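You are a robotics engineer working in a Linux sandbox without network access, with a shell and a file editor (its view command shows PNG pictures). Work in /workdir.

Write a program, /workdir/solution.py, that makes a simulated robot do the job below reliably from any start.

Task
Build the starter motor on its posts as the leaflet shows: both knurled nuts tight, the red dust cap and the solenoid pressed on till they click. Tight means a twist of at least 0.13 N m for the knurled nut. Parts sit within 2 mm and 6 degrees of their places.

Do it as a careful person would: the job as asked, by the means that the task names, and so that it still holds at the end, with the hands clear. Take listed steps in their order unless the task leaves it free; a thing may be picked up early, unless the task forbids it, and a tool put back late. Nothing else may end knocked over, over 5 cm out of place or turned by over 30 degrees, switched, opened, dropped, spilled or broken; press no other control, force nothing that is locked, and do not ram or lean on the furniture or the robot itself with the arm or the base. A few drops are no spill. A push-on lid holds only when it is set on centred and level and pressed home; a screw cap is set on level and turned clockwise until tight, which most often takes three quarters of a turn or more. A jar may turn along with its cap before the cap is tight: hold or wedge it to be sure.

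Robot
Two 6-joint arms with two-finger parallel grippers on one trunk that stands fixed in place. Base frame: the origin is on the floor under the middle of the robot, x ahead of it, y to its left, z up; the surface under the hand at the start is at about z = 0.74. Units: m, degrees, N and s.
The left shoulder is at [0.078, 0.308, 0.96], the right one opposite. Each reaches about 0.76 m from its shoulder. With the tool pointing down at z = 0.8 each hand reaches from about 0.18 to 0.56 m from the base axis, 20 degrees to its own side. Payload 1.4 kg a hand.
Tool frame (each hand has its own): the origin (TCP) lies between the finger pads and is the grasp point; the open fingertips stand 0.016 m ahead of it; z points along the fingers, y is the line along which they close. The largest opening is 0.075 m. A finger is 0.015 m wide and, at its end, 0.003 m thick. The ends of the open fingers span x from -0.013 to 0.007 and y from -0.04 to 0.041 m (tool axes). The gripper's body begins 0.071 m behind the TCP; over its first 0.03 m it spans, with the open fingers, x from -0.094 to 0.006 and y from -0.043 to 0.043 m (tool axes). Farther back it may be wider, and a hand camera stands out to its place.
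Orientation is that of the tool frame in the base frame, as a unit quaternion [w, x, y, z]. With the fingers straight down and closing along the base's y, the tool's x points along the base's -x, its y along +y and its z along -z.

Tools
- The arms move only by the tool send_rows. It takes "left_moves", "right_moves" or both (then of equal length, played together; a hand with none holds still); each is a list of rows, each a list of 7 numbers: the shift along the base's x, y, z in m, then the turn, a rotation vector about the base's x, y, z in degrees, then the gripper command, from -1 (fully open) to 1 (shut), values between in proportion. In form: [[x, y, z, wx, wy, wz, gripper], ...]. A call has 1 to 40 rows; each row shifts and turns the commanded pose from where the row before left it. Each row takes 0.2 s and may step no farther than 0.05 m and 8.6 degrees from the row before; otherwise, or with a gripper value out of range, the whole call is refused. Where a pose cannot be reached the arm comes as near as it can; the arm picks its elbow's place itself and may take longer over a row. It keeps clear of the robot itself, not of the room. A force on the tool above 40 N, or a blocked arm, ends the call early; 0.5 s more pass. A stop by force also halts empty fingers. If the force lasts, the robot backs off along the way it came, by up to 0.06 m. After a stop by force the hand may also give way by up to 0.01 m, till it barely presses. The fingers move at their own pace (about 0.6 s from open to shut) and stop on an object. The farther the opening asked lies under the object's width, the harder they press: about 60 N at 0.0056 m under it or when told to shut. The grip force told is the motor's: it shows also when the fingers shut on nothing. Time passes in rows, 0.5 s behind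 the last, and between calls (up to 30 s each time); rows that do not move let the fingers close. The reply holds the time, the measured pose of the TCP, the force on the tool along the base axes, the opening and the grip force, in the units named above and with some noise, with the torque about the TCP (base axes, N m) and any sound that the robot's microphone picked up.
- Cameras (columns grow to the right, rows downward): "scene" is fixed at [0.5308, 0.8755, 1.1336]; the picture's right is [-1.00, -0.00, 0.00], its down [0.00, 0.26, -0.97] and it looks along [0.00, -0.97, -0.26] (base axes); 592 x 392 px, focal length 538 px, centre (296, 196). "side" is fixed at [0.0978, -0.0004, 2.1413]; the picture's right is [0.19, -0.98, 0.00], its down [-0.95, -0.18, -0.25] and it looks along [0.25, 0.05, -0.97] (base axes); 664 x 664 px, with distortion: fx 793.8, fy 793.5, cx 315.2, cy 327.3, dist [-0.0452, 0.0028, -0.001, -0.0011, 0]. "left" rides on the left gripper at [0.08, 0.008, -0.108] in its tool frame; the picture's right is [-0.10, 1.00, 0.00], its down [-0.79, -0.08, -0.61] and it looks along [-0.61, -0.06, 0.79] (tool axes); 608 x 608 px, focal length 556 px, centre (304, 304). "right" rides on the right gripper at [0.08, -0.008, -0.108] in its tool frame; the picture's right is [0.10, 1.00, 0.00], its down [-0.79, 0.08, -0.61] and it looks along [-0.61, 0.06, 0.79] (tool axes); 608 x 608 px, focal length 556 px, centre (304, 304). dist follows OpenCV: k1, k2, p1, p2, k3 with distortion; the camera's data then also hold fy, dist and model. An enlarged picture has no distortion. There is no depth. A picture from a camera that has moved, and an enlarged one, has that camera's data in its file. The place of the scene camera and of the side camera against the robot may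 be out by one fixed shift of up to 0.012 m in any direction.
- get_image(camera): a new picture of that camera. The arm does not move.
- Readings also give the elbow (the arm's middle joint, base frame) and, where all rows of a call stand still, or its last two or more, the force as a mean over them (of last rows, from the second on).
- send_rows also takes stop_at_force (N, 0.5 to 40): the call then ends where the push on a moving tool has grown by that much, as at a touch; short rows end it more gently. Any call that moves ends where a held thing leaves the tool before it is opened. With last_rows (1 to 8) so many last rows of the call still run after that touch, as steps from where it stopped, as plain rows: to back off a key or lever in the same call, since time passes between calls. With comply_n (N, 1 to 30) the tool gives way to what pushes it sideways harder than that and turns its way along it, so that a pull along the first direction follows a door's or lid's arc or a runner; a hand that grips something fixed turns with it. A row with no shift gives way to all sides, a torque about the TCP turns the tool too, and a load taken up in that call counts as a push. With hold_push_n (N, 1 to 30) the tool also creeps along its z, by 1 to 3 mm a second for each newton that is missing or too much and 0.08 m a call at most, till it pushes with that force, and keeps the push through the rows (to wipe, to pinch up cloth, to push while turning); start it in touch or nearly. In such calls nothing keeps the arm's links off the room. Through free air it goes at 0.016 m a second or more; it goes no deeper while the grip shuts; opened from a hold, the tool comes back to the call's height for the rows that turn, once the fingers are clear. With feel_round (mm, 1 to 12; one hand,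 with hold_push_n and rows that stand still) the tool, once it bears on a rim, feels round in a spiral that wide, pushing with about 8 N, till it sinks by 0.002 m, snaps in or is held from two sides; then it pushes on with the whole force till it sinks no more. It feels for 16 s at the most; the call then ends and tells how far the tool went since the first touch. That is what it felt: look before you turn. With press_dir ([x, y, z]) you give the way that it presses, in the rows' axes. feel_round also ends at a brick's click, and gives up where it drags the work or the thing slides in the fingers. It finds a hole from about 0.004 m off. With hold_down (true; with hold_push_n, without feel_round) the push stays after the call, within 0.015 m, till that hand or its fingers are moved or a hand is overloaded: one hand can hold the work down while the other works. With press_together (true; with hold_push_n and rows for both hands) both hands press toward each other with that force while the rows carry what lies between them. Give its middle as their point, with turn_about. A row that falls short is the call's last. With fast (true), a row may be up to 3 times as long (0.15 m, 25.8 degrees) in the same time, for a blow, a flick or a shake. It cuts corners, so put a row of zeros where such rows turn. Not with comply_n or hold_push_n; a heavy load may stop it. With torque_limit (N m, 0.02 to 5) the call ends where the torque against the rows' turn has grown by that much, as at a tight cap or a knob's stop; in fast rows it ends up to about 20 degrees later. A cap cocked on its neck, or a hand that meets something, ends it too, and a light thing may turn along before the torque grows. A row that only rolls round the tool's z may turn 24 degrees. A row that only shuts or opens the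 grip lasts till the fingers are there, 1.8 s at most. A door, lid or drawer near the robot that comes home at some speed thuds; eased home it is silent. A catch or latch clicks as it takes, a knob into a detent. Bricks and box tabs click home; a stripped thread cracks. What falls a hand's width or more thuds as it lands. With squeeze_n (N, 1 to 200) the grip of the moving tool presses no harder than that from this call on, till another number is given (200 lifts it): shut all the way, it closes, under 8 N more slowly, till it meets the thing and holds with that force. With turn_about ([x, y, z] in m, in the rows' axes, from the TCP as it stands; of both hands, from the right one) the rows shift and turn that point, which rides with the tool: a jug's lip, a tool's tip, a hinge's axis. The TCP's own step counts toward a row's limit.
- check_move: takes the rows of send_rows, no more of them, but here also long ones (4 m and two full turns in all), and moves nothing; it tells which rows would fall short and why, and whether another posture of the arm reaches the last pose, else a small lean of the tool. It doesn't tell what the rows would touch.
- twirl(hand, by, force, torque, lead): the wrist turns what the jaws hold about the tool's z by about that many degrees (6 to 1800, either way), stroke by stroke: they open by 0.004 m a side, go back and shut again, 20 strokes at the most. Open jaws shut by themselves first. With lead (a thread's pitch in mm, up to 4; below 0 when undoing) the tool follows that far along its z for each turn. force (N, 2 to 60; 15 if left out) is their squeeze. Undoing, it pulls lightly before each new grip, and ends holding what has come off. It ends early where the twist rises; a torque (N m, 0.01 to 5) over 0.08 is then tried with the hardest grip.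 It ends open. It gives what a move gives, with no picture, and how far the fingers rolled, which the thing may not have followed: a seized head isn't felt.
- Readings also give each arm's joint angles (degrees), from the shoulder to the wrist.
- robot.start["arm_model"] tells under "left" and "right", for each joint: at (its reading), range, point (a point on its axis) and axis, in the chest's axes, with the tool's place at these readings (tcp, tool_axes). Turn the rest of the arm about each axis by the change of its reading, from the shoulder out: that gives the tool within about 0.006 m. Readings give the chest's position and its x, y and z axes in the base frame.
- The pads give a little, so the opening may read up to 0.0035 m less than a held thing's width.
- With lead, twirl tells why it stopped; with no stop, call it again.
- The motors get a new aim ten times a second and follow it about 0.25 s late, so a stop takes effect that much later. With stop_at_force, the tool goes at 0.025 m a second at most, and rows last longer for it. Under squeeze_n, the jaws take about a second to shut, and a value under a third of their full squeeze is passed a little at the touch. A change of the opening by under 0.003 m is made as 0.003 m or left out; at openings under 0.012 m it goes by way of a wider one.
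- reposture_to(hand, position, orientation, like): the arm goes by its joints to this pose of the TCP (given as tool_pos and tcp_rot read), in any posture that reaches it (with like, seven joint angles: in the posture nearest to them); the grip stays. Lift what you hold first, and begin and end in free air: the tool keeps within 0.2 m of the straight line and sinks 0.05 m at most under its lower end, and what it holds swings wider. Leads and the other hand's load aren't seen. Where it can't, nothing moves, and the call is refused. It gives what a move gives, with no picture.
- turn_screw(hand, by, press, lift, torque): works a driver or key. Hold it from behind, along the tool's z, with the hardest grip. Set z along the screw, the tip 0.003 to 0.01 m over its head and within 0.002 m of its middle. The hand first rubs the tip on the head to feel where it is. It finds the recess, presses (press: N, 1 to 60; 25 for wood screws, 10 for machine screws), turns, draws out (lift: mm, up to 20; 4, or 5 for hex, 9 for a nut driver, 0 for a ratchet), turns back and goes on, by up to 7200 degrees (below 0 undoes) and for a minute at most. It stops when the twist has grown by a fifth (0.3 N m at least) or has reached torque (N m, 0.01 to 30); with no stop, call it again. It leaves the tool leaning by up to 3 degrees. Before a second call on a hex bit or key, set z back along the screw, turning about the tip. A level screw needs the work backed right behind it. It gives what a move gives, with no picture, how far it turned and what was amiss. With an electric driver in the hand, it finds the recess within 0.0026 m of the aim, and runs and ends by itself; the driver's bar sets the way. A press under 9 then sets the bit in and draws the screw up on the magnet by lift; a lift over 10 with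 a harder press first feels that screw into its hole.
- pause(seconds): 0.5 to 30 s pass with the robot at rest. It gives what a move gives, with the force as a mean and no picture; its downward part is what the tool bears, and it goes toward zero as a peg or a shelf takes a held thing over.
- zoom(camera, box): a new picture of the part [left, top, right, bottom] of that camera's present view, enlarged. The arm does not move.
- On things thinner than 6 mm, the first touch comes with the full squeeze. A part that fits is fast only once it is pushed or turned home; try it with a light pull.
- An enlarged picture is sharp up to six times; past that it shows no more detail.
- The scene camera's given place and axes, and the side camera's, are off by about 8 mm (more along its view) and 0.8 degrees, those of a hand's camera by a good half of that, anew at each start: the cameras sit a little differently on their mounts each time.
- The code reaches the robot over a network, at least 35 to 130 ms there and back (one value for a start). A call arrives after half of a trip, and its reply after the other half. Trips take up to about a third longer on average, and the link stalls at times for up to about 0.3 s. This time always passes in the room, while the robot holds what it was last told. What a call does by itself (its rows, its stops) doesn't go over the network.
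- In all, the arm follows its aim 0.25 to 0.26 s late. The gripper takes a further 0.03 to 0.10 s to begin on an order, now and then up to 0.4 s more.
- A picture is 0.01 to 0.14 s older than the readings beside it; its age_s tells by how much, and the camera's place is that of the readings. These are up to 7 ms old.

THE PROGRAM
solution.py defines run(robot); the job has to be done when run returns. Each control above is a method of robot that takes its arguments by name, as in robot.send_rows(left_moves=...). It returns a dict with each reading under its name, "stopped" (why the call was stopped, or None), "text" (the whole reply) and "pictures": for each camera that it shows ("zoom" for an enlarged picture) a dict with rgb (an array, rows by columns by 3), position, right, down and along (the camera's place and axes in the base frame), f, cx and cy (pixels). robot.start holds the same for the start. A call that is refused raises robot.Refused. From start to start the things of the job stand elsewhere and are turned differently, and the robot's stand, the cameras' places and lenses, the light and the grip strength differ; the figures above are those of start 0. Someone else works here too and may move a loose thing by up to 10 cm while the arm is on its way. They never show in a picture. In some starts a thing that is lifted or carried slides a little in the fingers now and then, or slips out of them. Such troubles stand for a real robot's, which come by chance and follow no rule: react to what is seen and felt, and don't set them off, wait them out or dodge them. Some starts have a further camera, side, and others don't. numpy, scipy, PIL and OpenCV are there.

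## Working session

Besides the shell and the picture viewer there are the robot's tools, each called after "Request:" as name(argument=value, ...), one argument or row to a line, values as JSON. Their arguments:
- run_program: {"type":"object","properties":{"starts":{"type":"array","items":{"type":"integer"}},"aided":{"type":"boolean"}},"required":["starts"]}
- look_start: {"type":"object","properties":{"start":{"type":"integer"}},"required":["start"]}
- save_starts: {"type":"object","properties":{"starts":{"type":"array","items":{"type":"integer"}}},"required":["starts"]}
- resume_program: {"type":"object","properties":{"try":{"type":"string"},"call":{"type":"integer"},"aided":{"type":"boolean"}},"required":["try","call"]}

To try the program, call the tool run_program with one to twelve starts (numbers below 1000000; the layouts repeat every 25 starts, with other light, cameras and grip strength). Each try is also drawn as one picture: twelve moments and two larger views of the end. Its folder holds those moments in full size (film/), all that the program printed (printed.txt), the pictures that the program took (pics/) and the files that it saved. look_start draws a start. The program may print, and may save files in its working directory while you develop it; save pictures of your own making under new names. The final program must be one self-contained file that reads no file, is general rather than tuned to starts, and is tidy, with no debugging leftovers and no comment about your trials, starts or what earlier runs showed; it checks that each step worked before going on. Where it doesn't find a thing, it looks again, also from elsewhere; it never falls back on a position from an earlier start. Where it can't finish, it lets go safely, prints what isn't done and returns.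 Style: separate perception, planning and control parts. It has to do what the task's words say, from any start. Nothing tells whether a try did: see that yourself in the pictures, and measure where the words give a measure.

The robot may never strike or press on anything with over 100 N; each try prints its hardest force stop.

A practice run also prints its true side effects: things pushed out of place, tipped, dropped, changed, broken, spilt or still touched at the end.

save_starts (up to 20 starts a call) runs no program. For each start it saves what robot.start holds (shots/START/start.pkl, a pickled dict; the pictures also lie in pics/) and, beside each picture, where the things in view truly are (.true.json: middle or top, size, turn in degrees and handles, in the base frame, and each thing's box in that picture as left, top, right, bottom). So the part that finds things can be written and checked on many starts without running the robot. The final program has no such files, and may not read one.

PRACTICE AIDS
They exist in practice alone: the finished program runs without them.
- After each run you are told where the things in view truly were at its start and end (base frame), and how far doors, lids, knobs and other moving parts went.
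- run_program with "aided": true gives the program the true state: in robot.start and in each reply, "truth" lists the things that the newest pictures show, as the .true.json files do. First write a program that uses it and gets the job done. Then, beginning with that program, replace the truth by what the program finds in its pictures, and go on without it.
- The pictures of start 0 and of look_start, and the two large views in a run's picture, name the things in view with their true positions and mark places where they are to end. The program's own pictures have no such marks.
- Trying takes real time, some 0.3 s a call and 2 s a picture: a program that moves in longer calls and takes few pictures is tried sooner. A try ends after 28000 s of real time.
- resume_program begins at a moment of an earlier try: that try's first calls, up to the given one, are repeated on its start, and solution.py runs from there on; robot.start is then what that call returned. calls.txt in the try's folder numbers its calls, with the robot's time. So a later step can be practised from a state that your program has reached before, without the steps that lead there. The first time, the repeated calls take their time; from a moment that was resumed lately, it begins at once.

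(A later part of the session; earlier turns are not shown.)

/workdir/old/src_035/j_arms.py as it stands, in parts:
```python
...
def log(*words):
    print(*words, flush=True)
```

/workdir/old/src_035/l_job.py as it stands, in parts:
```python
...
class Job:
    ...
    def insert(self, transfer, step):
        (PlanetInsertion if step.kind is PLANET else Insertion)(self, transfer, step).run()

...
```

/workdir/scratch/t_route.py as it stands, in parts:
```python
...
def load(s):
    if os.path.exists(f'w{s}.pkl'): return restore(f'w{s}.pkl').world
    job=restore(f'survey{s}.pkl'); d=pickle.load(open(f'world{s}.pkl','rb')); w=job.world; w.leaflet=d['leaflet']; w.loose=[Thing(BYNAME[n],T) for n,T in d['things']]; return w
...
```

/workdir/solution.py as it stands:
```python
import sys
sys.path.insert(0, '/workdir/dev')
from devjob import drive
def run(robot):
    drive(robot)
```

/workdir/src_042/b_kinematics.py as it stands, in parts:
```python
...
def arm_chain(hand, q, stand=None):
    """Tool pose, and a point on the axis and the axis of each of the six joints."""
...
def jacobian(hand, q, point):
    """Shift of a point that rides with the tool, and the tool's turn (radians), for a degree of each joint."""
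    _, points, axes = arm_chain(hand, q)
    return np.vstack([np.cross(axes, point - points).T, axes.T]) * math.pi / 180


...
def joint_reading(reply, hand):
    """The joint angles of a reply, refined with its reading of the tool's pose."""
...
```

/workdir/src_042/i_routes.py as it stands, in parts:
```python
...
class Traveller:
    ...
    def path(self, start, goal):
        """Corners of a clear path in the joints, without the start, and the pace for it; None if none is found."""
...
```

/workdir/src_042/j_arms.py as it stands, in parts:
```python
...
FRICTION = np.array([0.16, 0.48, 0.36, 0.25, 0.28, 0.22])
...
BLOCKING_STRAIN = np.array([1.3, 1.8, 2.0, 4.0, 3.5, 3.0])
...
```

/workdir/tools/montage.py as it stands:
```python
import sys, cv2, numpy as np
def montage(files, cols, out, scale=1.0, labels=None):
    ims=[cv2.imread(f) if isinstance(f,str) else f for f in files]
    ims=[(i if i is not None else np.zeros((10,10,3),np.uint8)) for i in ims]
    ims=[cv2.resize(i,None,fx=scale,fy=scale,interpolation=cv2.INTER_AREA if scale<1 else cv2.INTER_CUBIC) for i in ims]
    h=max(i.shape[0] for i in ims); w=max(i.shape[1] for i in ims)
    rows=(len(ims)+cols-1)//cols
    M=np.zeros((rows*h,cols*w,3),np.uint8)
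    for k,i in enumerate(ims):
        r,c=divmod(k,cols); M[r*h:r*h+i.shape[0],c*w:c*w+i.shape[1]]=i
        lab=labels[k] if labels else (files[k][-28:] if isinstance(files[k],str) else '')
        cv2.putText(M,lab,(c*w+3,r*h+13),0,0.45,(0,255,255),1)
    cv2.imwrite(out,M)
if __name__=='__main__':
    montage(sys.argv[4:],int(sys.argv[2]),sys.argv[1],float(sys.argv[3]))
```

```bash
cd /workdir/scratch; cat > t_blocked.py <<'E'
import sys,glob,re; sys.path.insert(0,'/workdir/dev')
from devjob import *
for d in sorted(glob.glob('/workdir/runs/043_start*')):
    L=pickle.load(open(d+'/log.pkl','rb')); notes=[(float(m[1]),m[2]) for l in open(d+'/notes.txt') if (m:=re.match(r' *\d+ ([\d.]+) (\S+)',l))]
    out=[]
    for e in L:
        r=e['reply']
        if e['call']!='send_rows' or not e['aims']: continue
        for h in HANDS:
            if h+'_moves' not in e['kw']: continue
            q=joint_reading(r,h); aim,way=e['aims'][h]; s=aim-q-way*FRICTION
            lag=jacobian(h,q,arm_chain(h,q)[0][:3,3])[:3]@s
            if (np.abs(s)>BLOCKING_STRAIN).any() and np.linalg.norm(lag)>8*MM and len(e['kw'][h+'_moves'])<40:
                tags=[t for tt,t in notes if abs(tt-r['t'])<0.06]
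                if not set(tags)&{'press','wiggle','swing','down','set','touch','stopped'}: out.append('%.0f%s n%d q3=%.0f lag%.0f F%.0f%s'%(r['t'],h[0],len(e['kw'][h+'_moves']),q[2],np.linalg.norm(lag)/MM,np.linalg.norm(r[h+'_wrist_force']),'*'*('blocked' in tags)))
    print(d[-2:],len(out),' | '.join(out[:14]))
E
python3 t_blocked.py
```

```text
25 7 474l n14 q3=69 lag118 F2 | 823r n3 q3=121 lag21 F7 | 824r n3 q3=121 lag30 F8 | 825r n3 q3=121 lag39 F8 | 826r n3 q3=121 lag49 F9 | 828r n3 q3=121 lag56 F12* | 1202l n2 q3=33 lag8 F11
26 8 300l n11 q3=83 lag81 F24 | 309l n14 q3=83 lag85 F26 | 765l n2 q3=65 lag9 F1 | 925l n2 q3=53 lag13 F4 | 1106l n3 q3=46 lag9 F1 | 1714l n2 q3=53 lag9 F9 | 1716l n2 q3=41 lag9 F4 | 1717l n2 q3=41 lag8 F6
27 3 468l n21 q3=80 lag100 F1 | 1464r n6 q3=115 lag41 F21 | 1465r n3 q3=115 lag71 F28*
28 0 
29 1 1572l n12 q3=58 lag12 F6
30 10 1212l n8 q3=31 lag8 F1 | 1256l n4 q3=17 lag11 F4 | 1264l n2 q3=26 lag8 F3 | 1269l n8 q3=33 lag9 F2 | 1282l n8 q3=33 lag11 F3 | 1283l n2 q3=33 lag9 F3 | 1291l n8 q3=32 lag11 F2 | 1295l n3 q3=31 lag10 F2 | 1307l n3 q3=29 lag8 F3 | 1311l n8 q3=30 lag10 F3
32 0 
34 0 
35 5 1308l n2 q3=31 lag9 F4 | 1329l n3 q3=30 lag8 F3 | 1350l n3 q3=28 lag14 F7* | 1364l n2 q3=31 lag10 F8 | 1861r n1 q3=102 lag26 F7
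40 0 
45 1 1032l n20 q3=81 lag361 F1
46 0 
```

```bash
cd /workdir && wc -l src/*.py && cat tools/sub.py && cat tools/build.py
```

```text
   106 src/a_geometry.py
    89 src/b_kinematics.py
   300 src/c_solids.py
   162 src/d_parts.py
     2 src/devnote.py
   274 src/e_fitting.py
   117 src/ee_colours.py
   132 src/f_calibration.py
   262 src/g_world.py
   340 src/h_grasps.py
   272 src/i_routes.py
   286 src/j_arms.py
   244 src/k_sight.py
   300 src/l_survey.py
   119 src/m_mover.py
   121 src/mm_scout.py
   180 src/n_handling.py
   372 src/o_insertion.py
   200 src/p_job.py
  3878 total
def sub(f,a,b):
    f='/workdir/'+f if '/' in f else '/workdir/src/'+[x for x in __import__('os').listdir('/workdir/src') if x.startswith(f+'_')][0]
    s=open(f).read(); assert s.count(a)==1,(f,s.count(a),a); open(f,'w').write(s.replace(a,b))
def between(f,a,z,b):
    f='/workdir/'+f if '/' in f else '/workdir/src/'+[x for x in __import__('os').listdir('/workdir/src') if x.startswith(f+'_')][0]
    s=open(f).read(); assert s.count(a)==1,(f,s.count(a),a); i=s.index(a); j=s.index(z,i+1) if z else len(s); open(f,'w').write(s[:i]+b+s[j:])
"""build.py [out]: joins src into one self-contained file"""
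import ast,sys,re
HEAD='''"""Builds the starter motor on its posts.

Every part is a model of tubes and blocks. The hands' cameras find the parts, and measure them against the motor, by
fitting the edges of these models to pictures. A planner picks the hand and the grip for each part, with a regrip on
the board where one is needed. Each part is then lined up over its seat under the eyes of both cameras, let down,
and checked where it sits before the next one is fetched.

Poses are 4 x 4 matrices in the base frame and in metres, unless a comment says otherwise. Angles are in degrees.
"""
import contextlib
import copy
import functools
import itertools
import math
from collections import namedtuple

import cv2
import numpy as np
from scipy.spatial import ConvexHull, KDTree
from scipy.spatial.transform import Rotation
'''
SECTIONS=[('Models: geometry, the arms, the parts and the work place','a_geometry b_kinematics c_solids d_parts g_world'),
          ('Perception','e_fitting ee_colours f_calibration k_sight l_survey'),
          ('Planning','h_grasps i_routes'),
          ('Control','j_arms m_mover mm_scout n_handling o_insertion'),
          ('The job','p_job')]
def clean(name):
    text=open(f'/workdir/src/{name}.py').read(); lines=text.split('\n'); drop=set()
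    for node in ast.walk(ast.parse(text)):
        if isinstance(node,(ast.Import,ast.ImportFrom)) or (isinstance(node,ast.Expr) and isinstance(node.value,ast.Call) and getattr(node.value.func,'id','')=='note'):
            drop|=set(range(node.lineno-1,node.end_lineno))
    return '\n'.join(l for k,l in enumerate(lines) if k not in drop).strip('\n')
out=HEAD
for title,names in SECTIONS:
    out+='\n\n# '+'='*118+'\n# '+title+'\n# '+'='*118+'\n\n'+'\n\n\n'.join(map(clean,names.split()))+'\n'
ast.parse(out); assert not re.search(r'\bnote\b',out)
open(sys.argv[1] if sys.argv[1:] else '/workdir/solution.py','w').write(out); print(out.count('\n'),'lines; longest',max(map(len,out.split('\n'))))
```

```bash
cd /workdir && cat src/o_insertion.py
```

```text
from n_handling import *


class Insertion(Placing):
    """Takes a held part down onto its seat, watched by both hands' cameras. Heights are in mm above the board."""

    def __init__(self, job, transfer):
        super().__init__(job, transfer)
        self.step = self.site.step
        self.gate = self.step.gates[0]
        self.last = self.step.seat[2] + self.give.lift / MM
        self.watchers, self.steady, self.base_turns = [self.hand], False, [0]
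        self.least_opening = self.give.opening

    @property
    def seat(self):
        """The seat, right under the middle of the tight spot that is next."""
        drift = self.world.drift(self.step, self.gate.height + self.gate.lead)
        return shifted(self.world.bench @ seat_pose(self.step), drift * self.gate.on_base)

    def tool_at(self, height):
        return raised(self.tool_for(self.world.leaning(self.step, self.seat)), EZ * (height - self.step.seat[2]) * MM)

    def offset(self, lead=0):
        """Where a point on the part's axis is: its miss across, and the height of the foot."""
        point = apply(inv(self.seat) @ self.tool @ self.load.T, EZ * lead * MM) / MM
        return point + EZ * (self.step.seat[2] - lead)

    @property
    def height(self):
        return self.offset()[2]

    def point(self, height):
        return self.seat[:3, 3] + EZ * (height - self.step.seat[2]) * MM

    def look(self, height):
        """Measures the part against the motor."""
        views, load = self.sight.motor_views(self.watchers, self.point(height)), self.load
        fit = self.sight.measure_load(self.hand, views, self.steady)
        if self.step.base:
            self.sight.measure_built(self.world.built_part(self.step.base), views, self.base_turns)
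        note("load", views, [(load.kind.shape, fit.seen_at), (self.world.motor_shape(), [self.world.bench] * 2)], fit=fit,
             anchors=np.array([v.anchor_score for v in views]), moved=motion_between(self.tool @ load.T, fit.T, fit.T[:3, 3]))
        if not any(view.anchored for view in views):
            raise Stuck("the motor can't be made out")
        if fit.score > 0.4:
            load.T, load.score, self.steady = inv(self.tool) @ fit.T, fit.score, True
        elif fit.count > 20:
            raise Stuck(f"the {load.kind.name} can't be made out in the hand")

    def check_way(self):
        """Makes sure that the hand still has room on the way down, with the part lying in it as it does."""
        tools = np.array([self.tool_at(height) for height in np.linspace(self.gate.height + 3, self.last, 5)])
        width = self.load.width
        room = self.site.others.clearance(tools, width, np.r_[[width] * 4, self.least_opening], enough=MM)
        if room.min() < -1.2 * MM or solve_joints(self.hand, tools)[1].min() < 1.5:
            raise BadGrip(f"the {self.load.kind.name} has shifted in the hand")

    def align(self, above, aside):
        """Brings the part to a height over the next tight spot, so placed that the shoulder alone will swing it in."""
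        height, lead, play, _ = self.gate
        rig, hand, dropped = self.rig, self.hand, self.last > height + 1
        if self.height > above + 10:
            rig.go_straight(hand, self.tool_at(above + 5), 0.008, rest=2, free=True)
        across = max((0.45 if dropped else 0.55) * play, 0.35)
        tolerances = across, across, min(above - height - 1, 1.6), 2.0, 2.0, 1.5 if self.step.kind.period else 10
        for attempt in range(4 if dropped else 3):
            self.look(height + lead)
            self.check_way()
            sink = jacobian(hand, rig.joints(hand), self.point(height + lead))[:3, 1]
            goal = raised(self.tool_at(above), (sink / sink[2] * [1, 1, 0] * (above - height) * (not dropped) + aside) * MM)
            point = apply(self.load.T, EZ * lead * MM)
            note("miss", miss=rig.miss(hand, goal, point, tolerances) * in_metres(tolerances), foot=self.offset(lead))
            if rig.is_within(hand, goal, point, np.multiply(tolerances, 1.25 + 0.15 * attempt)):
                break
            rig.settle(hand, goal, point, tolerances, 7 if dropped else 5)

    def swing_down(self, depth, strain=0.7):
        """Lowers the part with the shoulder alone, until it is at a depth or bears on something."""
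        rig, arm = self.rig, self.arm
        for _ in range(5):
            sink = jacobian(self.hand, rig.joints(self.hand), self.point(self.height))[2, 1]
            if self.height < depth + 1 or (arm.way[1] > 0 and arm.strain[1] > strain):
                break
            rig.step_joints(self.hand, SHOULDER_JOINT * min(self.height - depth, 6) * MM / -sink, rest=1)
            note("swing", foot=self.offset(), strain=arm.strain)
        return self.height < depth + 1.4

    def wiggle(self, push, radius):
        """Bears down lightly and circles about the seat's axis."""
        self.arm.push, centre = push, self.tool_at(self.height)
        circle = [raised(centre, heading(a) * radius * MM * min(a / 270, 1, (900 - a) / 180)) for a in range(45, 901, 45)]
        self.rig.follow(self.hand, circle, rest=1)
        self.arm.push = 0.0
        note("wiggle", foot=self.offset(), strain=self.arm.strain)

    def enter(self, gate, depth):
        """Takes the part through a tight spot, feeling round for it where it does not go in at once."""
        self.gate = gate
        above = max(np.clip(self.height, gate.height + 2, gate.height + 3), self.last)
        for attempt, aside in enumerate((0 * EX, 0 * EX, EY, -EY, -EX, EX)):
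            self.align(above, aside * gate.play)
            if self.last > gate.height + 1 or self.goes_in(depth, attempt):
                return
            self.rig.go_straight(self.hand, self.tool_at(above + 1), 0.004, rest=1)
            self.steady = False
        raise Stuck(f"the {self.load.kind.name} does not go in")

    def goes_in(self, depth, attempt):
        if not self.swing_down(depth):
            self.wiggle(min(1.5 + attempt, 4), min(2 + 0.7 * attempt, 4))
        return self.height < depth + 1.4

    def lower(self):
        """Lets the part down where it is guided."""
        if self.last >= self.step.gates[-1].height - 2.5:
            return
        enough = self.last + (2.5 if self.give.lift else 1.0)
        if self.height > enough + 3:
            self.rig.go_straight(self.hand, self.tool_at(self.last), 0.005, rest=1)
            note("down", foot=self.offset(), strain=self.arm.strain)
        for push in (1.5, 3):
            if self.height > enough and not self.swing_down(enough - 1.5):
                self.wiggle(push, 1.5)
        if self.height > max(self.last, self.step.seat[2] + self.step.slide) + 3.5:
            raise Stuck(f"the {self.load.kind.name} does not go down")

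    def approach(self):
        hand, kind, first = self.hand, self.step.kind, self.gate.height
        hover, lowest = self.tool_at(first + 12), self.tool_at(self.last)
        sweep = np.array([raised(hover, self.give.carry), hover, lowest, raised(lowest, self.give.way)])
        self.mover.go_to(hand, sweep[0])
        self.mover.make_room(hand, sweep[:2])
        self.arm.exit = [tool[:3, 3] for tool in sweep[1::-1]]
        self.rig.go_straight(hand, hover, 0.012, rest=2, free=True)
        points = [heading(a) * kind.shape.girth + EZ * z for a in range(0, 360, 45) for z in (0.003, kind.height / 2)]
        self.watchers = self.mover.watch(hand, self.point(first + 3) + np.array(points), self.tool_at(first + 3), sweep)

    def descend(self):
        gates = self.step.gates
        for gate, floor in zip(gates, [gate.height + 2 for gate in gates[1:]] + [self.last]):
            if self.height > gate.height - 1 and self.last < gate.height + 4:
                self.enter(gate, max(gate.height - 3.5, floor, self.last))
        self.lower()

    def run(self):
        """Returns views of the seat after the hand has left it."""
        self.approach()
        self.descend()
        self.let_go(self.give.opening)
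        self.withdraw(self.give.way)
        return self.sight.seat_views(self.watchers, self.step)


class PlanetInsertion(Insertion):
    """A planet is let go once it is seen to have caught its pin, since the ring's rim stops the fingers there."""

    def __init__(self, job, transfer):
        super().__init__(job, transfer)
        self.rim, self.pin = self.step.gates
        self.last, self.least_opening, self.stalls = self.pin.height - 2, self.load.width, 0

    def look(self, height):
        super().look(height)
        fingertips = apply(inv(self.load.T), gripper_points(np.array([self.arm.width]))[0])[:, 2].min() / MM
        self.last = max(self.rim.height - fingertips, self.pin.height - 2.5)

    def check_way(self):
        if self.last > self.pin.height - 0.7 or self.stalls > 3:
            raise BadGrip("the planet gear lies too deep in the hand")
        super().check_way()

    def has_caught(self):
        self.steady = False
        self.look(self.pin.height)
        x, y, height = self.offset()
        tilt = angle_between((self.tool @ self.load.T)[:3, 2], self.world.leaning(self.step, self.seat)[:3, 2])
        note("caught?", foot=self.offset(), tilt=tilt, last=self.last)
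        centred = self.steady and self.load.score > 0.5 and math.hypot(x, y) < 1.0
        caught = centred and height < self.pin.height - 0.7 and tilt < 7
        self.stalls += centred and not caught
        return caught

    def turn_carrier(self):
        """Cranks the carrier round to its place by the pin that the planet has caught. Tells whether it still has it."""
        carrier = self.world.built_part(CARRIER)
        for _ in range(5 * (self.world.count_built(PLANET) < 2)):
            error = yaw_of(carrier.T[:3, 0])
            if abs(error) < 3:
                break
            by = np.clip(-error, -15, 15)
            arm = self.seat[:3, 3] - self.world.bench[:3, 3]
            goal = raised(self.tool_at(self.last + 0.3), turn(EZ, by + 1.5 * np.sign(by)) @ arm - arm)
            self.rig.settle(self.hand, goal, self.load.T[:3, 3], (0.5, 0.5, 0.7, 3, 3, 10))
            self.base_turns = np.linspace(0, 1.2 * by, 5)
            caught, self.base_turns = self.has_caught(), [0]
            note("crank", before=error, after=yaw_of(carrier.T[:3, 0]))
            if not caught:
                return False
        return True

    def descend(self):
        for attempt in range(16):
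            self.gate = self.rim if self.height > self.rim.height - 0.5 else self.pin
            above = self.gate.height + 2.5
            if self.height < above - 1.3:
                self.rig.go_straight(self.hand, raised(self.tool, EZ * (above - self.height) * MM), 0.004, rest=1)
            self.align(above, heading(137 * attempt) * 0.35 * (attempt > 3))
            self.swing_down(self.pin.height + 2 if self.gate is self.rim else self.last - 1, strain=0.45)
            if self.height < self.pin.height + 0.2 and self.has_caught() and self.turn_carrier():
                return
        raise Stuck("the planet gear does not catch its pin")


class PressFit(Insertion):
    """A part that is pressed on till it clicks."""

    def goes_in(self, depth, attempt):
        if not self.swing_down(depth):
            self.wiggle(2 + attempt / 2, 2)
        return self.height < max(self.gate.height - 1.5, depth + 1.4)

    def lower(self):
        rig, hand, arm, seat = self.rig, self.hand, self.arm, self.step.seat[2]
        rig.heard = ""
        if self.height > seat + 10:
            rig.go_straight(hand, self.tool_at(seat + 6), 0.005, rest=1)
            note("down", foot=self.offset(), strain=arm.strain)
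        self.swing_down(seat)
        if self.height > seat + 5:
            self.wiggle(3, 1.5)
        for push in range(3, 37, 3):
            before = self.offset()
            if "snap" in rig.heard:
                break
            if push == 18:
                rig.play({hand: [arm.aim]}, squeeze_n=max(self.load.kind.squeeze, 40))
            arm.push = push
            rig.play({hand: [arm.aim]}, pace=0.2, rest=1)
            note("press", push=push, foot=self.offset(), strain=arm.strain, F=rig.reply[hand + "_wrist_force"], heard=rig.heard)
            if np.linalg.norm(self.offset() - before) > 9 or math.hypot(*self.offset()[:2]) > 4 + 0.15 * push:
                break
        arm.push = 0.0
        rig.play({hand: [arm.aim]}, pace=0.3, rest=1)
        if "snap" not in rig.heard:
            self.look(seat + 5)
            if self.height > seat + 0.7:
                raise Stuck(f"the {self.load.kind.name} has not clicked")


class NutInsertion(Insertion):
    """A nut is set on the end of its stud, where the thread begins."""

    THREAD = 164.5

    def goes_in(self, depth, attempt):
        if not self.swing_down(self.THREAD):
            self.wiggle(min(1.5 + attempt, 4), min(1.5 + 0.7 * attempt, 4))
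        return self.height < self.THREAD + 2

    def lower(self):
        pass


INSERTIONS = {PLANET: PlanetInsertion, CAP: PressFit, SOLENOID: PressFit, NUT: NutInsertion}


class Tightening(Skill):
    """Turns a nut down its stud, in strokes about the stud's axis. Heights are in mm above the nut's seat."""

    PITCH, CLEAR, TIGHT = 1.0, 0.15, 0.18

    def __init__(self, job, step, nut):
        self.seat, self.nut = job.world.seat(step), nut
        self.axis = np.r_[self.seat[:2, 3], job.world.board_top]
        plan = best_stroke(job.world, self.axis, nut)
        if plan is None:
            raise Stuck("there is no way to turn the nut")
        hand, self.stroke, self.entry = plan
        super().__init__(job, hand)
        self.watchers, self.height, self.at = [hand], 0.0, self.entry

    def tools(self, rows, lift=0.0):
        return raised(self.stroke[rows], np.multiply.outer(self.height + lift, EZ * MM))

    def look(self):
        views = self.sight.motor_views(self.watchers, apply(self.world.bench, self.nut.middle), without=self.nut)
        fit = self.sight.measure_nut(self.nut, views)
        note("nut", views, [(NUT.shape, fit.seen_at)], fit=fit, moved=motion_between(self.seat, fit.T, self.seat[:3, 3]), anchors=np.array([v.anchor_score for v in views]))
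        if fit.score > 0.5 and any(view.anchored for view in views):
            self.height = (fit.T[2, 3] - self.seat[2, 3]) / MM
            self.nut.T = inv(self.world.bench) @ shifted(self.seat, EZ * self.height * MM)

    def swing(self, to, lift=0.0, **options):
        """Turns the hand to a pose of the stroke, rising on the way by lift."""
        if to != self.at:
            rows = [*range(self.at, to, 4 if to > self.at else -4)[1:], to]
            self.rig.follow(self.hand, self.tools(rows, lift * (np.array(rows) != to)), pace=3.0, fast=True, rest=1, **options)
            self.at = to

    def take_hold(self, squeeze):
        self.swing(0, lift=3, free=True)
        self.rig.settle(self.hand, self.tools(0), EZ * 12 * MM, (2.2, 2.2, 1.3, 3, 3, 5), 4)
        self.rig.shut(self.hand, squeeze)
        if abs(self.arm.width - 16.6 * MM) > 2 * MM:
            raise Stuck("the grip has missed the nut")

    def turn(self, rows):
        """Turns the nut on by some poses of the stroke. Tells the twist there, beyond that of a nut that runs free."""
        to = min(self.at + rows, len(self.stroke) - 1)
        self.height -= (to - self.at) * STROKE_STEP / 360 * self.PITCH
        self.swing(to)
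        twist = self.rig.reply[self.hand + "_torque"][2]
        note("turn", at=to, h=round(self.height, 2), w=self.arm.width, T=twist, s6=round(self.arm.strain[5], 2), heard=self.rig.heard)
        return twist - np.median(self.arm.free_twists or [0.04])

    def end_stroke(self, look):
        self.let_go(NUT_OPENING)
        if look:
            self.swing(0, lift=3, free=True)
            self.look()

    def approach(self):
        above = raised(self.stroke[self.entry], EZ * NUT_HEADROOM)
        sweep = np.r_[self.stroke[::6], self.stroke[-1:], above[None]]
        self.mover.make_room(self.hand, sweep)
        self.mover.go_to(self.hand, above, NUT_OPENING)
        points = self.seat[:3, 3] + np.array([heading(a) * 10 + EZ * z for a in range(0, 360, 45) for z in (2, 11)]) * MM
        self.watchers = self.mover.watch(self.hand, points, self.stroke[0], sweep)
        self.look()
        self.rig.settle(self.hand, above, EZ * 12 * MM, (2.5, 2.5, 5, 3, 3, 5), 3)
        self.arm.exit = [above[:3, 3]]
        self.rig.go_straight(self.hand, self.tools(self.entry), 0.012, rest=2, free=True)

    def run_down(self):
        """Spins the nut in whole strokes with a light grip, until it is just clear of its seat."""
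        seen = self.height
        for stroke in range(48):
            rows = int((self.height - self.CLEAR) / self.PITCH * 360 / STROKE_STEP)
            if rows < 12:
                return
            self.take_hold(10 + 5 * (stroke // 16))
            self.turn(rows)
            self.arm.free_twists.append(self.rig.reply[self.hand + "_torque"][2])
            look = stroke % 4 == 3 or rows <= self.at
            self.end_stroke(look)
            if stroke % 12 == 11:
                if self.height > seen - 0.5:
                    break
                seen = self.height
        raise Stuck("the nut does not run down its stud")

    def pull_tight(self):
        """Turns the nut in short steps until the twist has risen, and then on until the jaws have slipped round it."""
        for stroke in range(8):
            self.take_hold(32 + 7 * (stroke // 3))
            twists = []
            while self.at < len(self.stroke) - 1 and max(twists[:-3], default=0) < self.TIGHT:
                twists.append(self.turn(3))
            self.end_stroke(look=True)
            if max(twists[:-2], default=0) >= self.TIGHT and self.height < 0.8:
                return
        raise Stuck("the nut does not get tight")

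    def run(self, tight):
        self.approach()
        self.run_down()
        if tight:
            self.pull_tight()
        self.swing(self.entry, lift=3, free=True)
        self.rig.go_straight(self.hand, raised(self.stroke[self.entry], EZ * NUT_HEADROOM), 0.012)
        self.arm.exit = []
```

```bash
cd /workdir && cat src/p_job.py && cat src/j_arms.py
```

```text
from o_insertion import *

ATTEMPTS, SEARCHES = 20, 6
SEAT_SIGHTS = (0, 0.7), (50, 0.55), (-40, 0.85), (-50, 0.5), (30, 0.8)
NUT_STEPS = [step for step in STEPS if step.kind is NUT]


class Job:
    """Builds the motor step by step, and tries again where something goes wrong."""

    def __init__(self, robot):
        self.robot = robot
        self.calibration = Calibration(robot.start)
        self.world = World(self.calibration.bench())
        self.rig = Rig(robot, self.calibration)
        self.sight = Sight(robot, self.rig, self.calibration, self.world)
        self.mover = Mover(self.rig, self.calibration, self.world)
        self.scout = Scout(self)
        self.last_seen, self.nuts_tight = {}, False
        self.seat_sights = itertools.cycle(SEAT_SIGHTS)

    def holder(self):
        return next((hand for hand in HANDS if self.rig.arms[hand].load), None)

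    def way_to_fetch(self, step):
        """The first move for the handiest loose part of a step's kind, or else for another that is in its way."""
        world = self.world
        things = [thing for thing in world.loose if thing.kind is step.kind]
        things = [thing for thing in things if world.on_motor(thing.middle)] or things

        def cheapest(tight):
            plans = [next_transfer(Site(Setting(world, thing), thing.T, tight=tight), step) for thing in things]
            return min(plans, key=lambda plan: plan[1])[0]

        transfer = cheapest(False)
        if transfer is None and not world.on_motor(things[0].middle) and things[0].score > CLEAR_CREDIT:
            transfer = clearing_move(world, things[0], step) or cheapest(True)
        if transfer is None:
            world.doubt(things[0])
            raise Lost(step.kind, things[0].middle, "can't be gripped where it seems to lie")
        return transfer

    def plan(self, step, direct):
        """The next move toward doing a step. Unless it may be direct, a held part is set down first."""
        if hand := self.holder():
            here = InHand(self.world, hand, self.rig.arms[hand].load)
            transfer = (here.setting.thing.kind is step.kind and next_transfer(here, step, direct)[0]) or way_down(here)
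            if transfer is None:
                raise Stuck(f"there is no way to set the {here.setting.thing.kind.name} down")
        else:
            transfer = self.way_to_fetch(step)
        note("==", kind=transfer.target.thing.kind.name, hand=transfer.hand, cost=round(transfer.cost, 1), tilt=transfer.target.grips.tilt[transfer.give.index], lift=transfer.give.lift, direct=bool(transfer.target.step))
        return transfer

    def perform(self, skill):
        """Runs a skill. The pose of the hand at which one has failed is shunned from then on."""
        try:
            return skill.run()
        except Stuck:
            self.world.failed_tools.append((skill.hand, skill.planned))
            raise

    def look_at_seat(self, step):
        """Views of a step's seat from both hands, each time from other places."""
        kind, views, (aside, steepness) = step.kind, [], next(self.seat_sights)
        points = apply(self.world.seat(step), np.array([heading(a) * kind.shape.girth * 0.8 + EZ * kind.height for a in range(0, 360, 45)]))
        for hand in HANDS:
            def preference(lines):
                length = np.linalg.norm(lines, axis=1)
                return 4 * length + np.abs(lines[:, 2] / length + steepness) + lines @ heading(SIDE[hand] * (90 + aside)) / length

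            self.mover.park(other(hand))
            if self.mover.look_from(hand, points, (0.2, 0.25, 0.31), preference, self.world.motor()):
                views += self.sight.seat_views([hand], step)
        return views

    def check_seat(self, step, views):
        """Books a part as built if the views show it on its seat, and as loose if they show it near there."""
        world, kind, seat = self.world, step.kind, self.world.seat(step)
        if kind is NUT:
            seat = shifted(seat, EZ * (NutInsertion.THREAD - step.seat[2]) * MM)
        self.last_seen[kind] = seat[:3, 3]
        for again in (False, True):
            views = self.look_at_seat(step) if again or not views else views
            fit = self.sight.measure_seated(kind, seat, views)
            seen = any(view.anchored for view in views) and fit.score > 0.45 + 0.1 * (kind is PLANET) and credit_for(kind, fit, views, world.motor()) > 0.25
            note("after", views, [(kind.shape, fit.seen_at), (world.motor_shape(), [world.bench] * 2)], fit=fit, moved=motion_between(seat, fit.T, seat[:3, 3]), anchors=np.array([v.anchor_score for v in views]), paint=round(painted(kind, fit, views, world.motor()), 2))
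            if seen and is_seated(kind, fit.T, seat):
                world.built.append(Thing(kind, inv(world.bench) @ (fit.T if kind in LOOSELY_SEATED else seat)))
                return True
        if seen:
            world.loose.append(Thing(kind, fit.T))
        return False

    def recover(self, trouble):
        """Takes both hands back into free air after a trouble."""
        note("TROUBLE", trouble=trouble)
        if isinstance(trouble, Lost):
            self.last_seen[trouble.kind] = trouble.where
        try:
            for hand, arm in self.rig.arms.items():
                if arm.grip > 0.99 and not arm.load:
                    self.rig.let_go(hand, arm.width + 10 * MM)
                self.mover.back_out(hand)
            if isinstance(trouble, NoWay):
                with contextlib.suppress(NoWay):
                    self.mover.park_both()
        except Stuck as further:
            self.recover(further)

    def is_missing(self, kind):
        known = self.world.built + self.world.loose + [arm.load for arm in self.rig.arms.values() if arm.load]
        return sum(thing.kind is kind for thing in known) < sum(step.kind is kind for step in STEPS)

    def find_again(self, step):
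        """Looks for a lost part. Tells whether it has turned up on its seat."""
        where = self.last_seen.get(step.kind)
        if where is not None and np.linalg.norm((where - self.world.seat(step)[:3, 3])[:2]) < 0.03 and self.check_seat(step, []):
            return True
        if self.is_missing(step.kind):
            self.scout.search(step.kind, where)
        return False

    def build(self, step):
        """Puts a part on its seat, by way of the board where it has to be gripped anew."""
        kind, world, failures, searches = step.kind, self.world, 0, 0
        world.failed_tools = []
        for _ in range(ATTEMPTS):
            searches += self.is_missing(kind)
            if searches > SEARCHES:
                break
            try:
                for lost in [lost for lost in self.last_seen if lost is not kind and self.is_missing(lost)]:
                    self.scout.search(lost, self.last_seen.pop(lost))
                if self.is_missing(kind) and self.find_again(step):
                    return
                transfer = self.plan(step, direct=failures < 2)
                if not self.holder():
                    failures = 0
                    self.perform(Picking(self, transfer))
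                if transfer.target.step is None:
                    self.perform(SettingDown(self, transfer))
                elif self.check_seat(step, self.perform(INSERTIONS.get(kind, Insertion)(self, transfer))):
                    return
            except Stuck as trouble:
                failures += 1 + isinstance(trouble, BadGrip)
                self.recover(trouble)
        raise Stuck(f"the {kind.name} could not be put in its place")

    def tighten(self):
        """Runs both nuts down before either is pulled tight, so that the bracket stays level."""
        far, near = zip(NUT_STEPS, [thing for thing in self.world.built if thing.kind is NUT])
        for (step, nut), tight in ((far, False), (near, True), (far, True)):
            for attempt in range(4):
                try:
                    Tightening(self, step, nut).run(tight)
                    break
                except Stuck as trouble:
                    self.recover(trouble)
            else:
                raise Stuck("a nut could not be tightened")
        self.nuts_tight = True

    def prepare(self):
        self.scout.calibrate(view_of(self.robot.start["pictures"]["scene"]))
        self.scout.survey([step.kind for step in STEPS])

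    def assemble(self):
        for step in STEPS[len(self.world.built):]:
            self.build(step)
            if step is NUT_STEPS[-1]:
                self.tighten()

    def stand_clear(self):
        """Sets down whatever is still held, and parks both hands."""
        for _ in range(4):
            try:
                if hand := self.holder():
                    transfer = way_down(InHand(self.world, hand, self.rig.arms[hand].load))
                    if transfer:
                        self.perform(SettingDown(self, transfer))
                self.mover.park_both()
                return
            except Stuck as trouble:
                self.recover(trouble)

    def left_to_do(self):
        return [f"fit the {step.kind.name}" for step in STEPS[len(self.world.built):]] + ["tighten the nuts"] * (not self.nuts_tight)


def run(robot):
    job = Job(robot)
    try:
        job.prepare()
        job.assemble()
    except Stuck as trouble:
        print(f"Stopped, since {trouble}. Not done: {', '.join(job.left_to_do())}.")
    else:
        print("The starter motor is built.")
    job.stand_clear()
from f_calibration import *
from i_routes import *

FRICTION = np.array([0.16, 0.48, 0.36, 0.25, 0.28, 0.22])
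STIFFNESS = np.radians([75, 70, 75, 10.5, 10.5, 10.5])
STEP_SCATTER = np.array([0.16, 0.10, 0.11, 0.10, 0.09, 0.08])
BLOCKING_STRAIN = np.array([1.3, 1.8, 2.0, 4.0, 3.5, 3.0])
JOINT_SETS = np.array(list(itertools.product((False, True), repeat=6))[1:])
SHOULDER_JOINT = np.eye(6)[1]


class Stuck(Exception):
    """Something that was tried did not work out."""


class NoWay(Stuck):
    """An arm has no clear way to where it should go."""


class BadGrip(Stuck):
    """A part can't be put in its place as the hand holds it."""


class Lost(Stuck):
    """A part has left the hand or the place where it was."""

    def __init__(self, kind, where, how):
        super().__init__(f"the {kind.name} {how}")
        self.kind, self.where = kind, where


def grip_value(opening):
    return float(np.clip(1 - 2 * opening / FULL_OPENING, -1, 1))


class Arm:
    """One arm: what it was told, what it reads, and what it holds.

    Each joint trails its aim by a bias and by its friction, on the side given by way. The orders sent lie beyond
    the aims by what the joints give under a force: the load's weight, less any push. lash tells on which side of its
    play the first joint lies. fix takes the calibrated tool pose to the true one as last seen near here. exit lists
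    the points through which the tool gets back into free air."""

    def __init__(self, hand, reply):
        self.hand, self.grip, self.load = hand, -1.0, None
        self.q = joint_reading(reply, hand)
        self.aim, self.told, self.way = self.q.copy(), self.q.copy(), np.zeros(6)
        self.bias, self.friction = np.zeros(6), FRICTION.copy()
        self.lash, self.fix, self.push, self.astray, self.exit = 0.0, np.eye(4), 0.0, False, []
        self.free_twists = []
        self.read(reply)

    def read(self, reply, passing=()):
        q = joint_reading(reply, self.hand)
        first = [self.q[0], *(p[0] for p in passing if abs(p[0] - q[0]) > 0.8), q[0]]
        for change in np.diff(first):
            self.lash = float(np.clip(self.lash + change * (abs(change) > 0.04) / USUAL_PLAY, -1, 1))
        self.q, self.width = q, reply[self.hand + "_width"]

    def hold(self, load):
        self.load, self.push, self.bias = load, 0.0, self.bias * (self.weight < 0.3)

    @property
    def weight(self):
        return self.load.kind.grams * 9.81e-3 if self.load else 0.0

    @property
    def posture(self):
        return Posture(self.hand, self.q, self.lash)

    @property
    def strain(self):
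        """By how many degrees each joint is held back from its aim, beyond what is usual."""
        return self.aim - self.q - self.bias - self.way * self.friction

    @property
    def blocked(self):
        lag = jacobian(self.hand, self.q, arm_chain(self.hand, self.q)[0][:3, 3])[:3] @ self.strain
        return bool((np.abs(self.strain) > BLOCKING_STRAIN).any() and np.linalg.norm(lag) > 8 * MM)

    def learn_trail(self, before):
        """Learns from how the joints have come to rest after a move through free air."""
        surprise = np.clip(self.strain, -0.8, 0.8) * (np.abs(self.q - before) > 0.15)
        self.bias = np.clip(self.bias + 0.3 * surprise, -1.5, 1.5)
        self.friction = np.clip(self.friction + 0.17 * surprise * self.way, 0.5 * FRICTION, 2.2 * FRICTION)

    def give(self, q, force):
        """By how many degrees the joints give way to a force on the middle of what the hand holds."""
        point = apply(arm_chain(self.hand, q)[0], self.load.middle if self.load else EZ * 0.012)
        return np.degrees(force @ jacobian(self.hand, q, point)[:3]) / STIFFNESS

    def order_for(self, aim):
        return aim + self.give(aim, EZ * (self.weight - self.push))

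    def slack_aim(self):
        """An aim that urges the joints on less, so that a jolt leaves the arm where it is."""
        way, self.way = self.way, np.zeros(6)
        return self.aim - way * 0.7 * FRICTION

    def aims_along(self, joints):
        """Aims that take the joints through some angles. Joints that needn't move keep their aims."""
        aim, anchor, aims = self.aim.copy(), self.q.copy(), []
        for q in joints:
            moved = np.abs(q - anchor) > 0.1
            self.way[moved], anchor[moved] = np.sign(q - anchor)[moved], q[moved]
            aim[moved] = (q + self.bias + self.way * self.friction)[moved]
            aims.append(aim.copy())
        return aims

    def aim_after(self, step):
        """The aim for a small step of some joints. A joint that goes on the same way is always urged further."""
        way = np.sign(step)
        change = self.q + step + self.bias + way * self.friction - self.aim
        change = way * np.maximum(way * change, np.maximum(0.6 * np.abs(step), 0.12))
        self.way = np.where(step != 0, way, self.way)
        return self.aim + change


class Rig:
    """Moves the arms, in true coordinates."""

    def __init__(self, robot, calibration):
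        self.robot, self.calibration, self.reply = robot, calibration, robot.start
        self.arms, self.heard = {hand: Arm(hand, robot.start) for hand in HANDS}, ""

    def tool(self, hand):
        arm = self.arms[hand]
        return arm.fix @ self.calibration.tool(arm.posture)

    def joints(self, hand):
        return self.arms[hand].q + self.calibration.offsets(hand, self.arms[hand].q)

    def readings_at(self, hand, joints, lash=0.0):
        return np.array([q - self.calibration.offsets(hand, q, lash) for q in joints])

    def bodies(self, hand):
        """A hand as shapes, with what it holds."""
        arm, tool = self.arms[hand], self.tool(hand)
        held = [(arm.load.kind.shape, tool @ arm.load.T)] if arm.load else []
        return gripper_bodies(tool, arm.width) + held

    def take_reply(self, reply, aims=None):
        self.reply = reply
        for hand, arm in self.arms.items():
            arm.read(reply, (aims or {}).get(hand, ()))

    def rebase(self, hand):
        arm = self.arms[hand]
        arm.told, arm.way, arm.push, arm.astray = arm.q.copy(), np.zeros(6), 0.0, True
        arm.aim = arm.q - arm.give(arm.q, EZ * arm.weight)

    def resync(self, hand):
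        """Gives an arm in free air its order anew, whole, after a move that fell short left that order in doubt."""
        arm = self.arms[hand]
        arm.aim, arm.way = arm.q.copy(), np.zeros(6)
        order = arm.order_for(arm.aim)
        tool = arm_chain(hand, order, AS_READ)[0]
        try:
            self.take_reply(self.robot.reposture_to(hand=hand, position=tool[:3, 3].tolist(), like=np.insert(order, 2, 0).tolist(),
                                                    orientation=np.roll(Rotation.from_matrix(tool[:3, :3]).as_quat(), 1).tolist()))
            arm.told, arm.bias, arm.astray = order, np.zeros(6), False
        except self.robot.Refused:
            arm.aim = arm.told - arm.give(arm.q, EZ * arm.weight)

    def play(self, aims, pace=1.0, rest=0, free=False, grip=None, **options):
        """Takes the arms through their lists of aims together.

        rest is the number of still rows after the move, and grip their grip; free says that nothing is touched."""
        before = {hand: self.arms[hand].q for hand in aims}
        rows = {}
        for hand, corners in aims.items():
            arm = self.arms[hand]
            tools, orders = [arm_chain(hand, arm.told)[0]], [arm.order_for(aim) for aim in corners]
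            for a, b in zip([arm.told, *orders], orders):
                tools += joint_steps(hand, a, b, 0.048 * pace, 8.4 * pace)[1]
            tools = inv(ARM_STANDS[hand]) @ np.array(tools)
            rows[hand] = [[*(b[:3, 3] - a[:3, 3]).tolist(), *np.degrees(rotvec(b[:3, :3] @ a[:3, :3].T)).tolist(), arm.grip]
                          for a, b in zip(tools, tools[1:])]
            arm.aim, arm.told = corners[-1], orders[-1]
        count = max(map(len, rows.values())) + rest
        for hand in rows:
            self.arms[hand].grip = self.arms[hand].grip if grip is None else grip
            rows[hand] += [[0.0] * 6 + [self.arms[hand].grip]] * (count - len(rows[hand]))
        for first in range(0, count, 40):
            try:
                reply = self.robot.send_rows(**{hand + "_moves": rows[hand][first:first + 40] for hand in rows}, **options)
            except self.robot.Refused as refusal:
                reply = {**self.reply, "stopped": str(refusal), "heard": ""}
            trouble = reply["stopped"] or any(words in reply["text"] for words in ("out of reach", "leant on"))
            self.heard += reply.get("heard") or ""
            self.take_reply(reply, aims if trouble or first + 40 >= count else None)
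            for hand, arm in self.arms.items():
                lost = arm.load if arm.load and arm.width < max(0.35 * arm.load.width, arm.load.width - 9 * MM) else None
                if lost or (hand in aims and arm.load and "left the tool" in str(trouble)):
                    lost, arm.load = arm.load, None
                    self.rebase(hand)
                    raise Lost(lost.kind, apply(self.tool(hand), lost.middle), "has left the hand")
            if trouble:
                for hand in aims:
                    self.rebase(hand)
                note("stopped", text=[line for line in reply["text"].split("\n") if "stopped" in line or "out of reach" in line or "leant" in line])
                raise Stuck("a move was cut short")
        for hand in aims if free else ():
            if not self.arms[hand].blocked:
                self.arms[hand].learn_trail(before[hand])

    def travel(self, paths, pace=1.0):
        """Follows paths of true joint angles through free air."""
        for hand in paths:
            self.arms[hand].fix, self.arms[hand].exit = np.eye(4), []
            if self.arms[hand].astray:
                self.resync(hand)
        self.play({hand: self.arms[hand].aims_along(self.readings_at(hand, path)) for hand, path in paths.items()}, pace, rest=2, free=True)

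    def motor_angles(self, hand, tools):
        """The readings at which the tool is at some true poses."""
        arm = self.arms[hand]
        joints = solve_joints(hand, inv(arm.fix) @ np.array(tools))[0]
        lash = np.clip(arm.lash + (joints[-1, 0] - self.joints(hand)[0]) / USUAL_PLAY, -1, 1)
        return np.clip(self.readings_at(hand, joints, lash), JOINT_LOW - 1, JOINT_HIGH + 1)

    def follow(self, hand, tools, **options):
        self.play({hand: self.arms[hand].aims_along(self.motor_angles(hand, tools))}, **options)

    def go_straight(self, hand, goal, stride=0.02, **options):
        """Moves the tool along a line, by a stride a row."""
        start = self.tool(hand)
        distance, angle = gap(start, goal)
        shares = np.linspace(0, 1, int(max(distance / stride, angle / 6)) + 2)[1:]
        self.follow(hand, [blend(start, goal, s) for s in shares], **options)

    def step_joints(self, hand, step, **options):
        self.play({hand: [self.arms[hand].aim_after(step)]}, **options)

    def miss(self, hand, goal, point, tolerances):
        """How far a point of the tool is from where a goal pose has it, and the tool's turn, in tolerances."""
        tool = self.tool(hand)
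        return motion_between(tool, goal, apply(tool, point)) / in_metres(tolerances)

    def is_within(self, hand, goal, point, tolerances):
        x, y, z, *turns = self.miss(hand, goal, point, tolerances)
        return max(math.hypot(x, y), abs(z), np.linalg.norm(turns)) < 1

    def settle(self, hand, goal, point, tolerances, tries=5):
        """Brings the tool to a pose within tolerances (mm and degrees, base axes), moving as few joints as it can."""
        for _ in range(tries):
            if self.is_within(hand, goal, point, tolerances):
                return True
            arm = self.arms[hand]
            rates = jacobian(hand, self.joints(hand), apply(self.calibration.tool(arm.posture), point))
            step = surest_step(rates / in_metres(tolerances)[:, None], self.miss(hand, goal, point, tolerances), arm.way)
            self.step_joints(hand, step, rest=1 + int(np.abs(step).max() > 0.6), free=True)
            if arm.blocked:
                note("blocked", strain=arm.strain)
                raise Stuck("the hand has met something")
        return self.is_within(hand, goal, point, tolerances)

    def set_opening(self, hand, opening):
        self.arms[hand].grip = grip_value(opening)
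        self.play({hand: [self.arms[hand].aim]})

    def let_go(self, hand, opening):
        arm = self.arms[hand]
        arm.hold(None)
        arm.grip = grip_value(opening)
        self.play({hand: [arm.slack_aim()]}, rest=1)

    def shut(self, hand, squeeze):
        self.play({hand: [self.arms[hand].slack_aim()]}, rest=1, grip=1.0, squeeze_n=squeeze)


def in_metres(tolerances):
    return np.r_[np.array(tolerances[:3]) * MM, np.radians(tolerances[3:])]


def surest_step(rates, miss, way):
    """The step of the joints that is likeliest to end near the goal, given how each joint that moves will scatter."""
    options = []
    for joints in JOINT_SETS:
        used, step = rates[:, joints], np.zeros(6)
        step[joints] = np.linalg.solve(used.T @ used + 0.3 * np.eye(joints.sum()), used.T @ miss)
        scatter = rates * joints * (STEP_SCATTER + 0.04 * (step * way <= 0) + 0.04 * np.abs(step))
        spread, left = scatter @ scatter.T + 0.25 * np.eye(6), miss - rates @ step
        if np.abs(step[joints]).min() > 0.06 or joints.all():
            options.append((left @ np.linalg.solve(spread, left) + np.linalg.slogdet(spread)[1], step))
    return min(options, key=lambda option: option[0])[1]
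```

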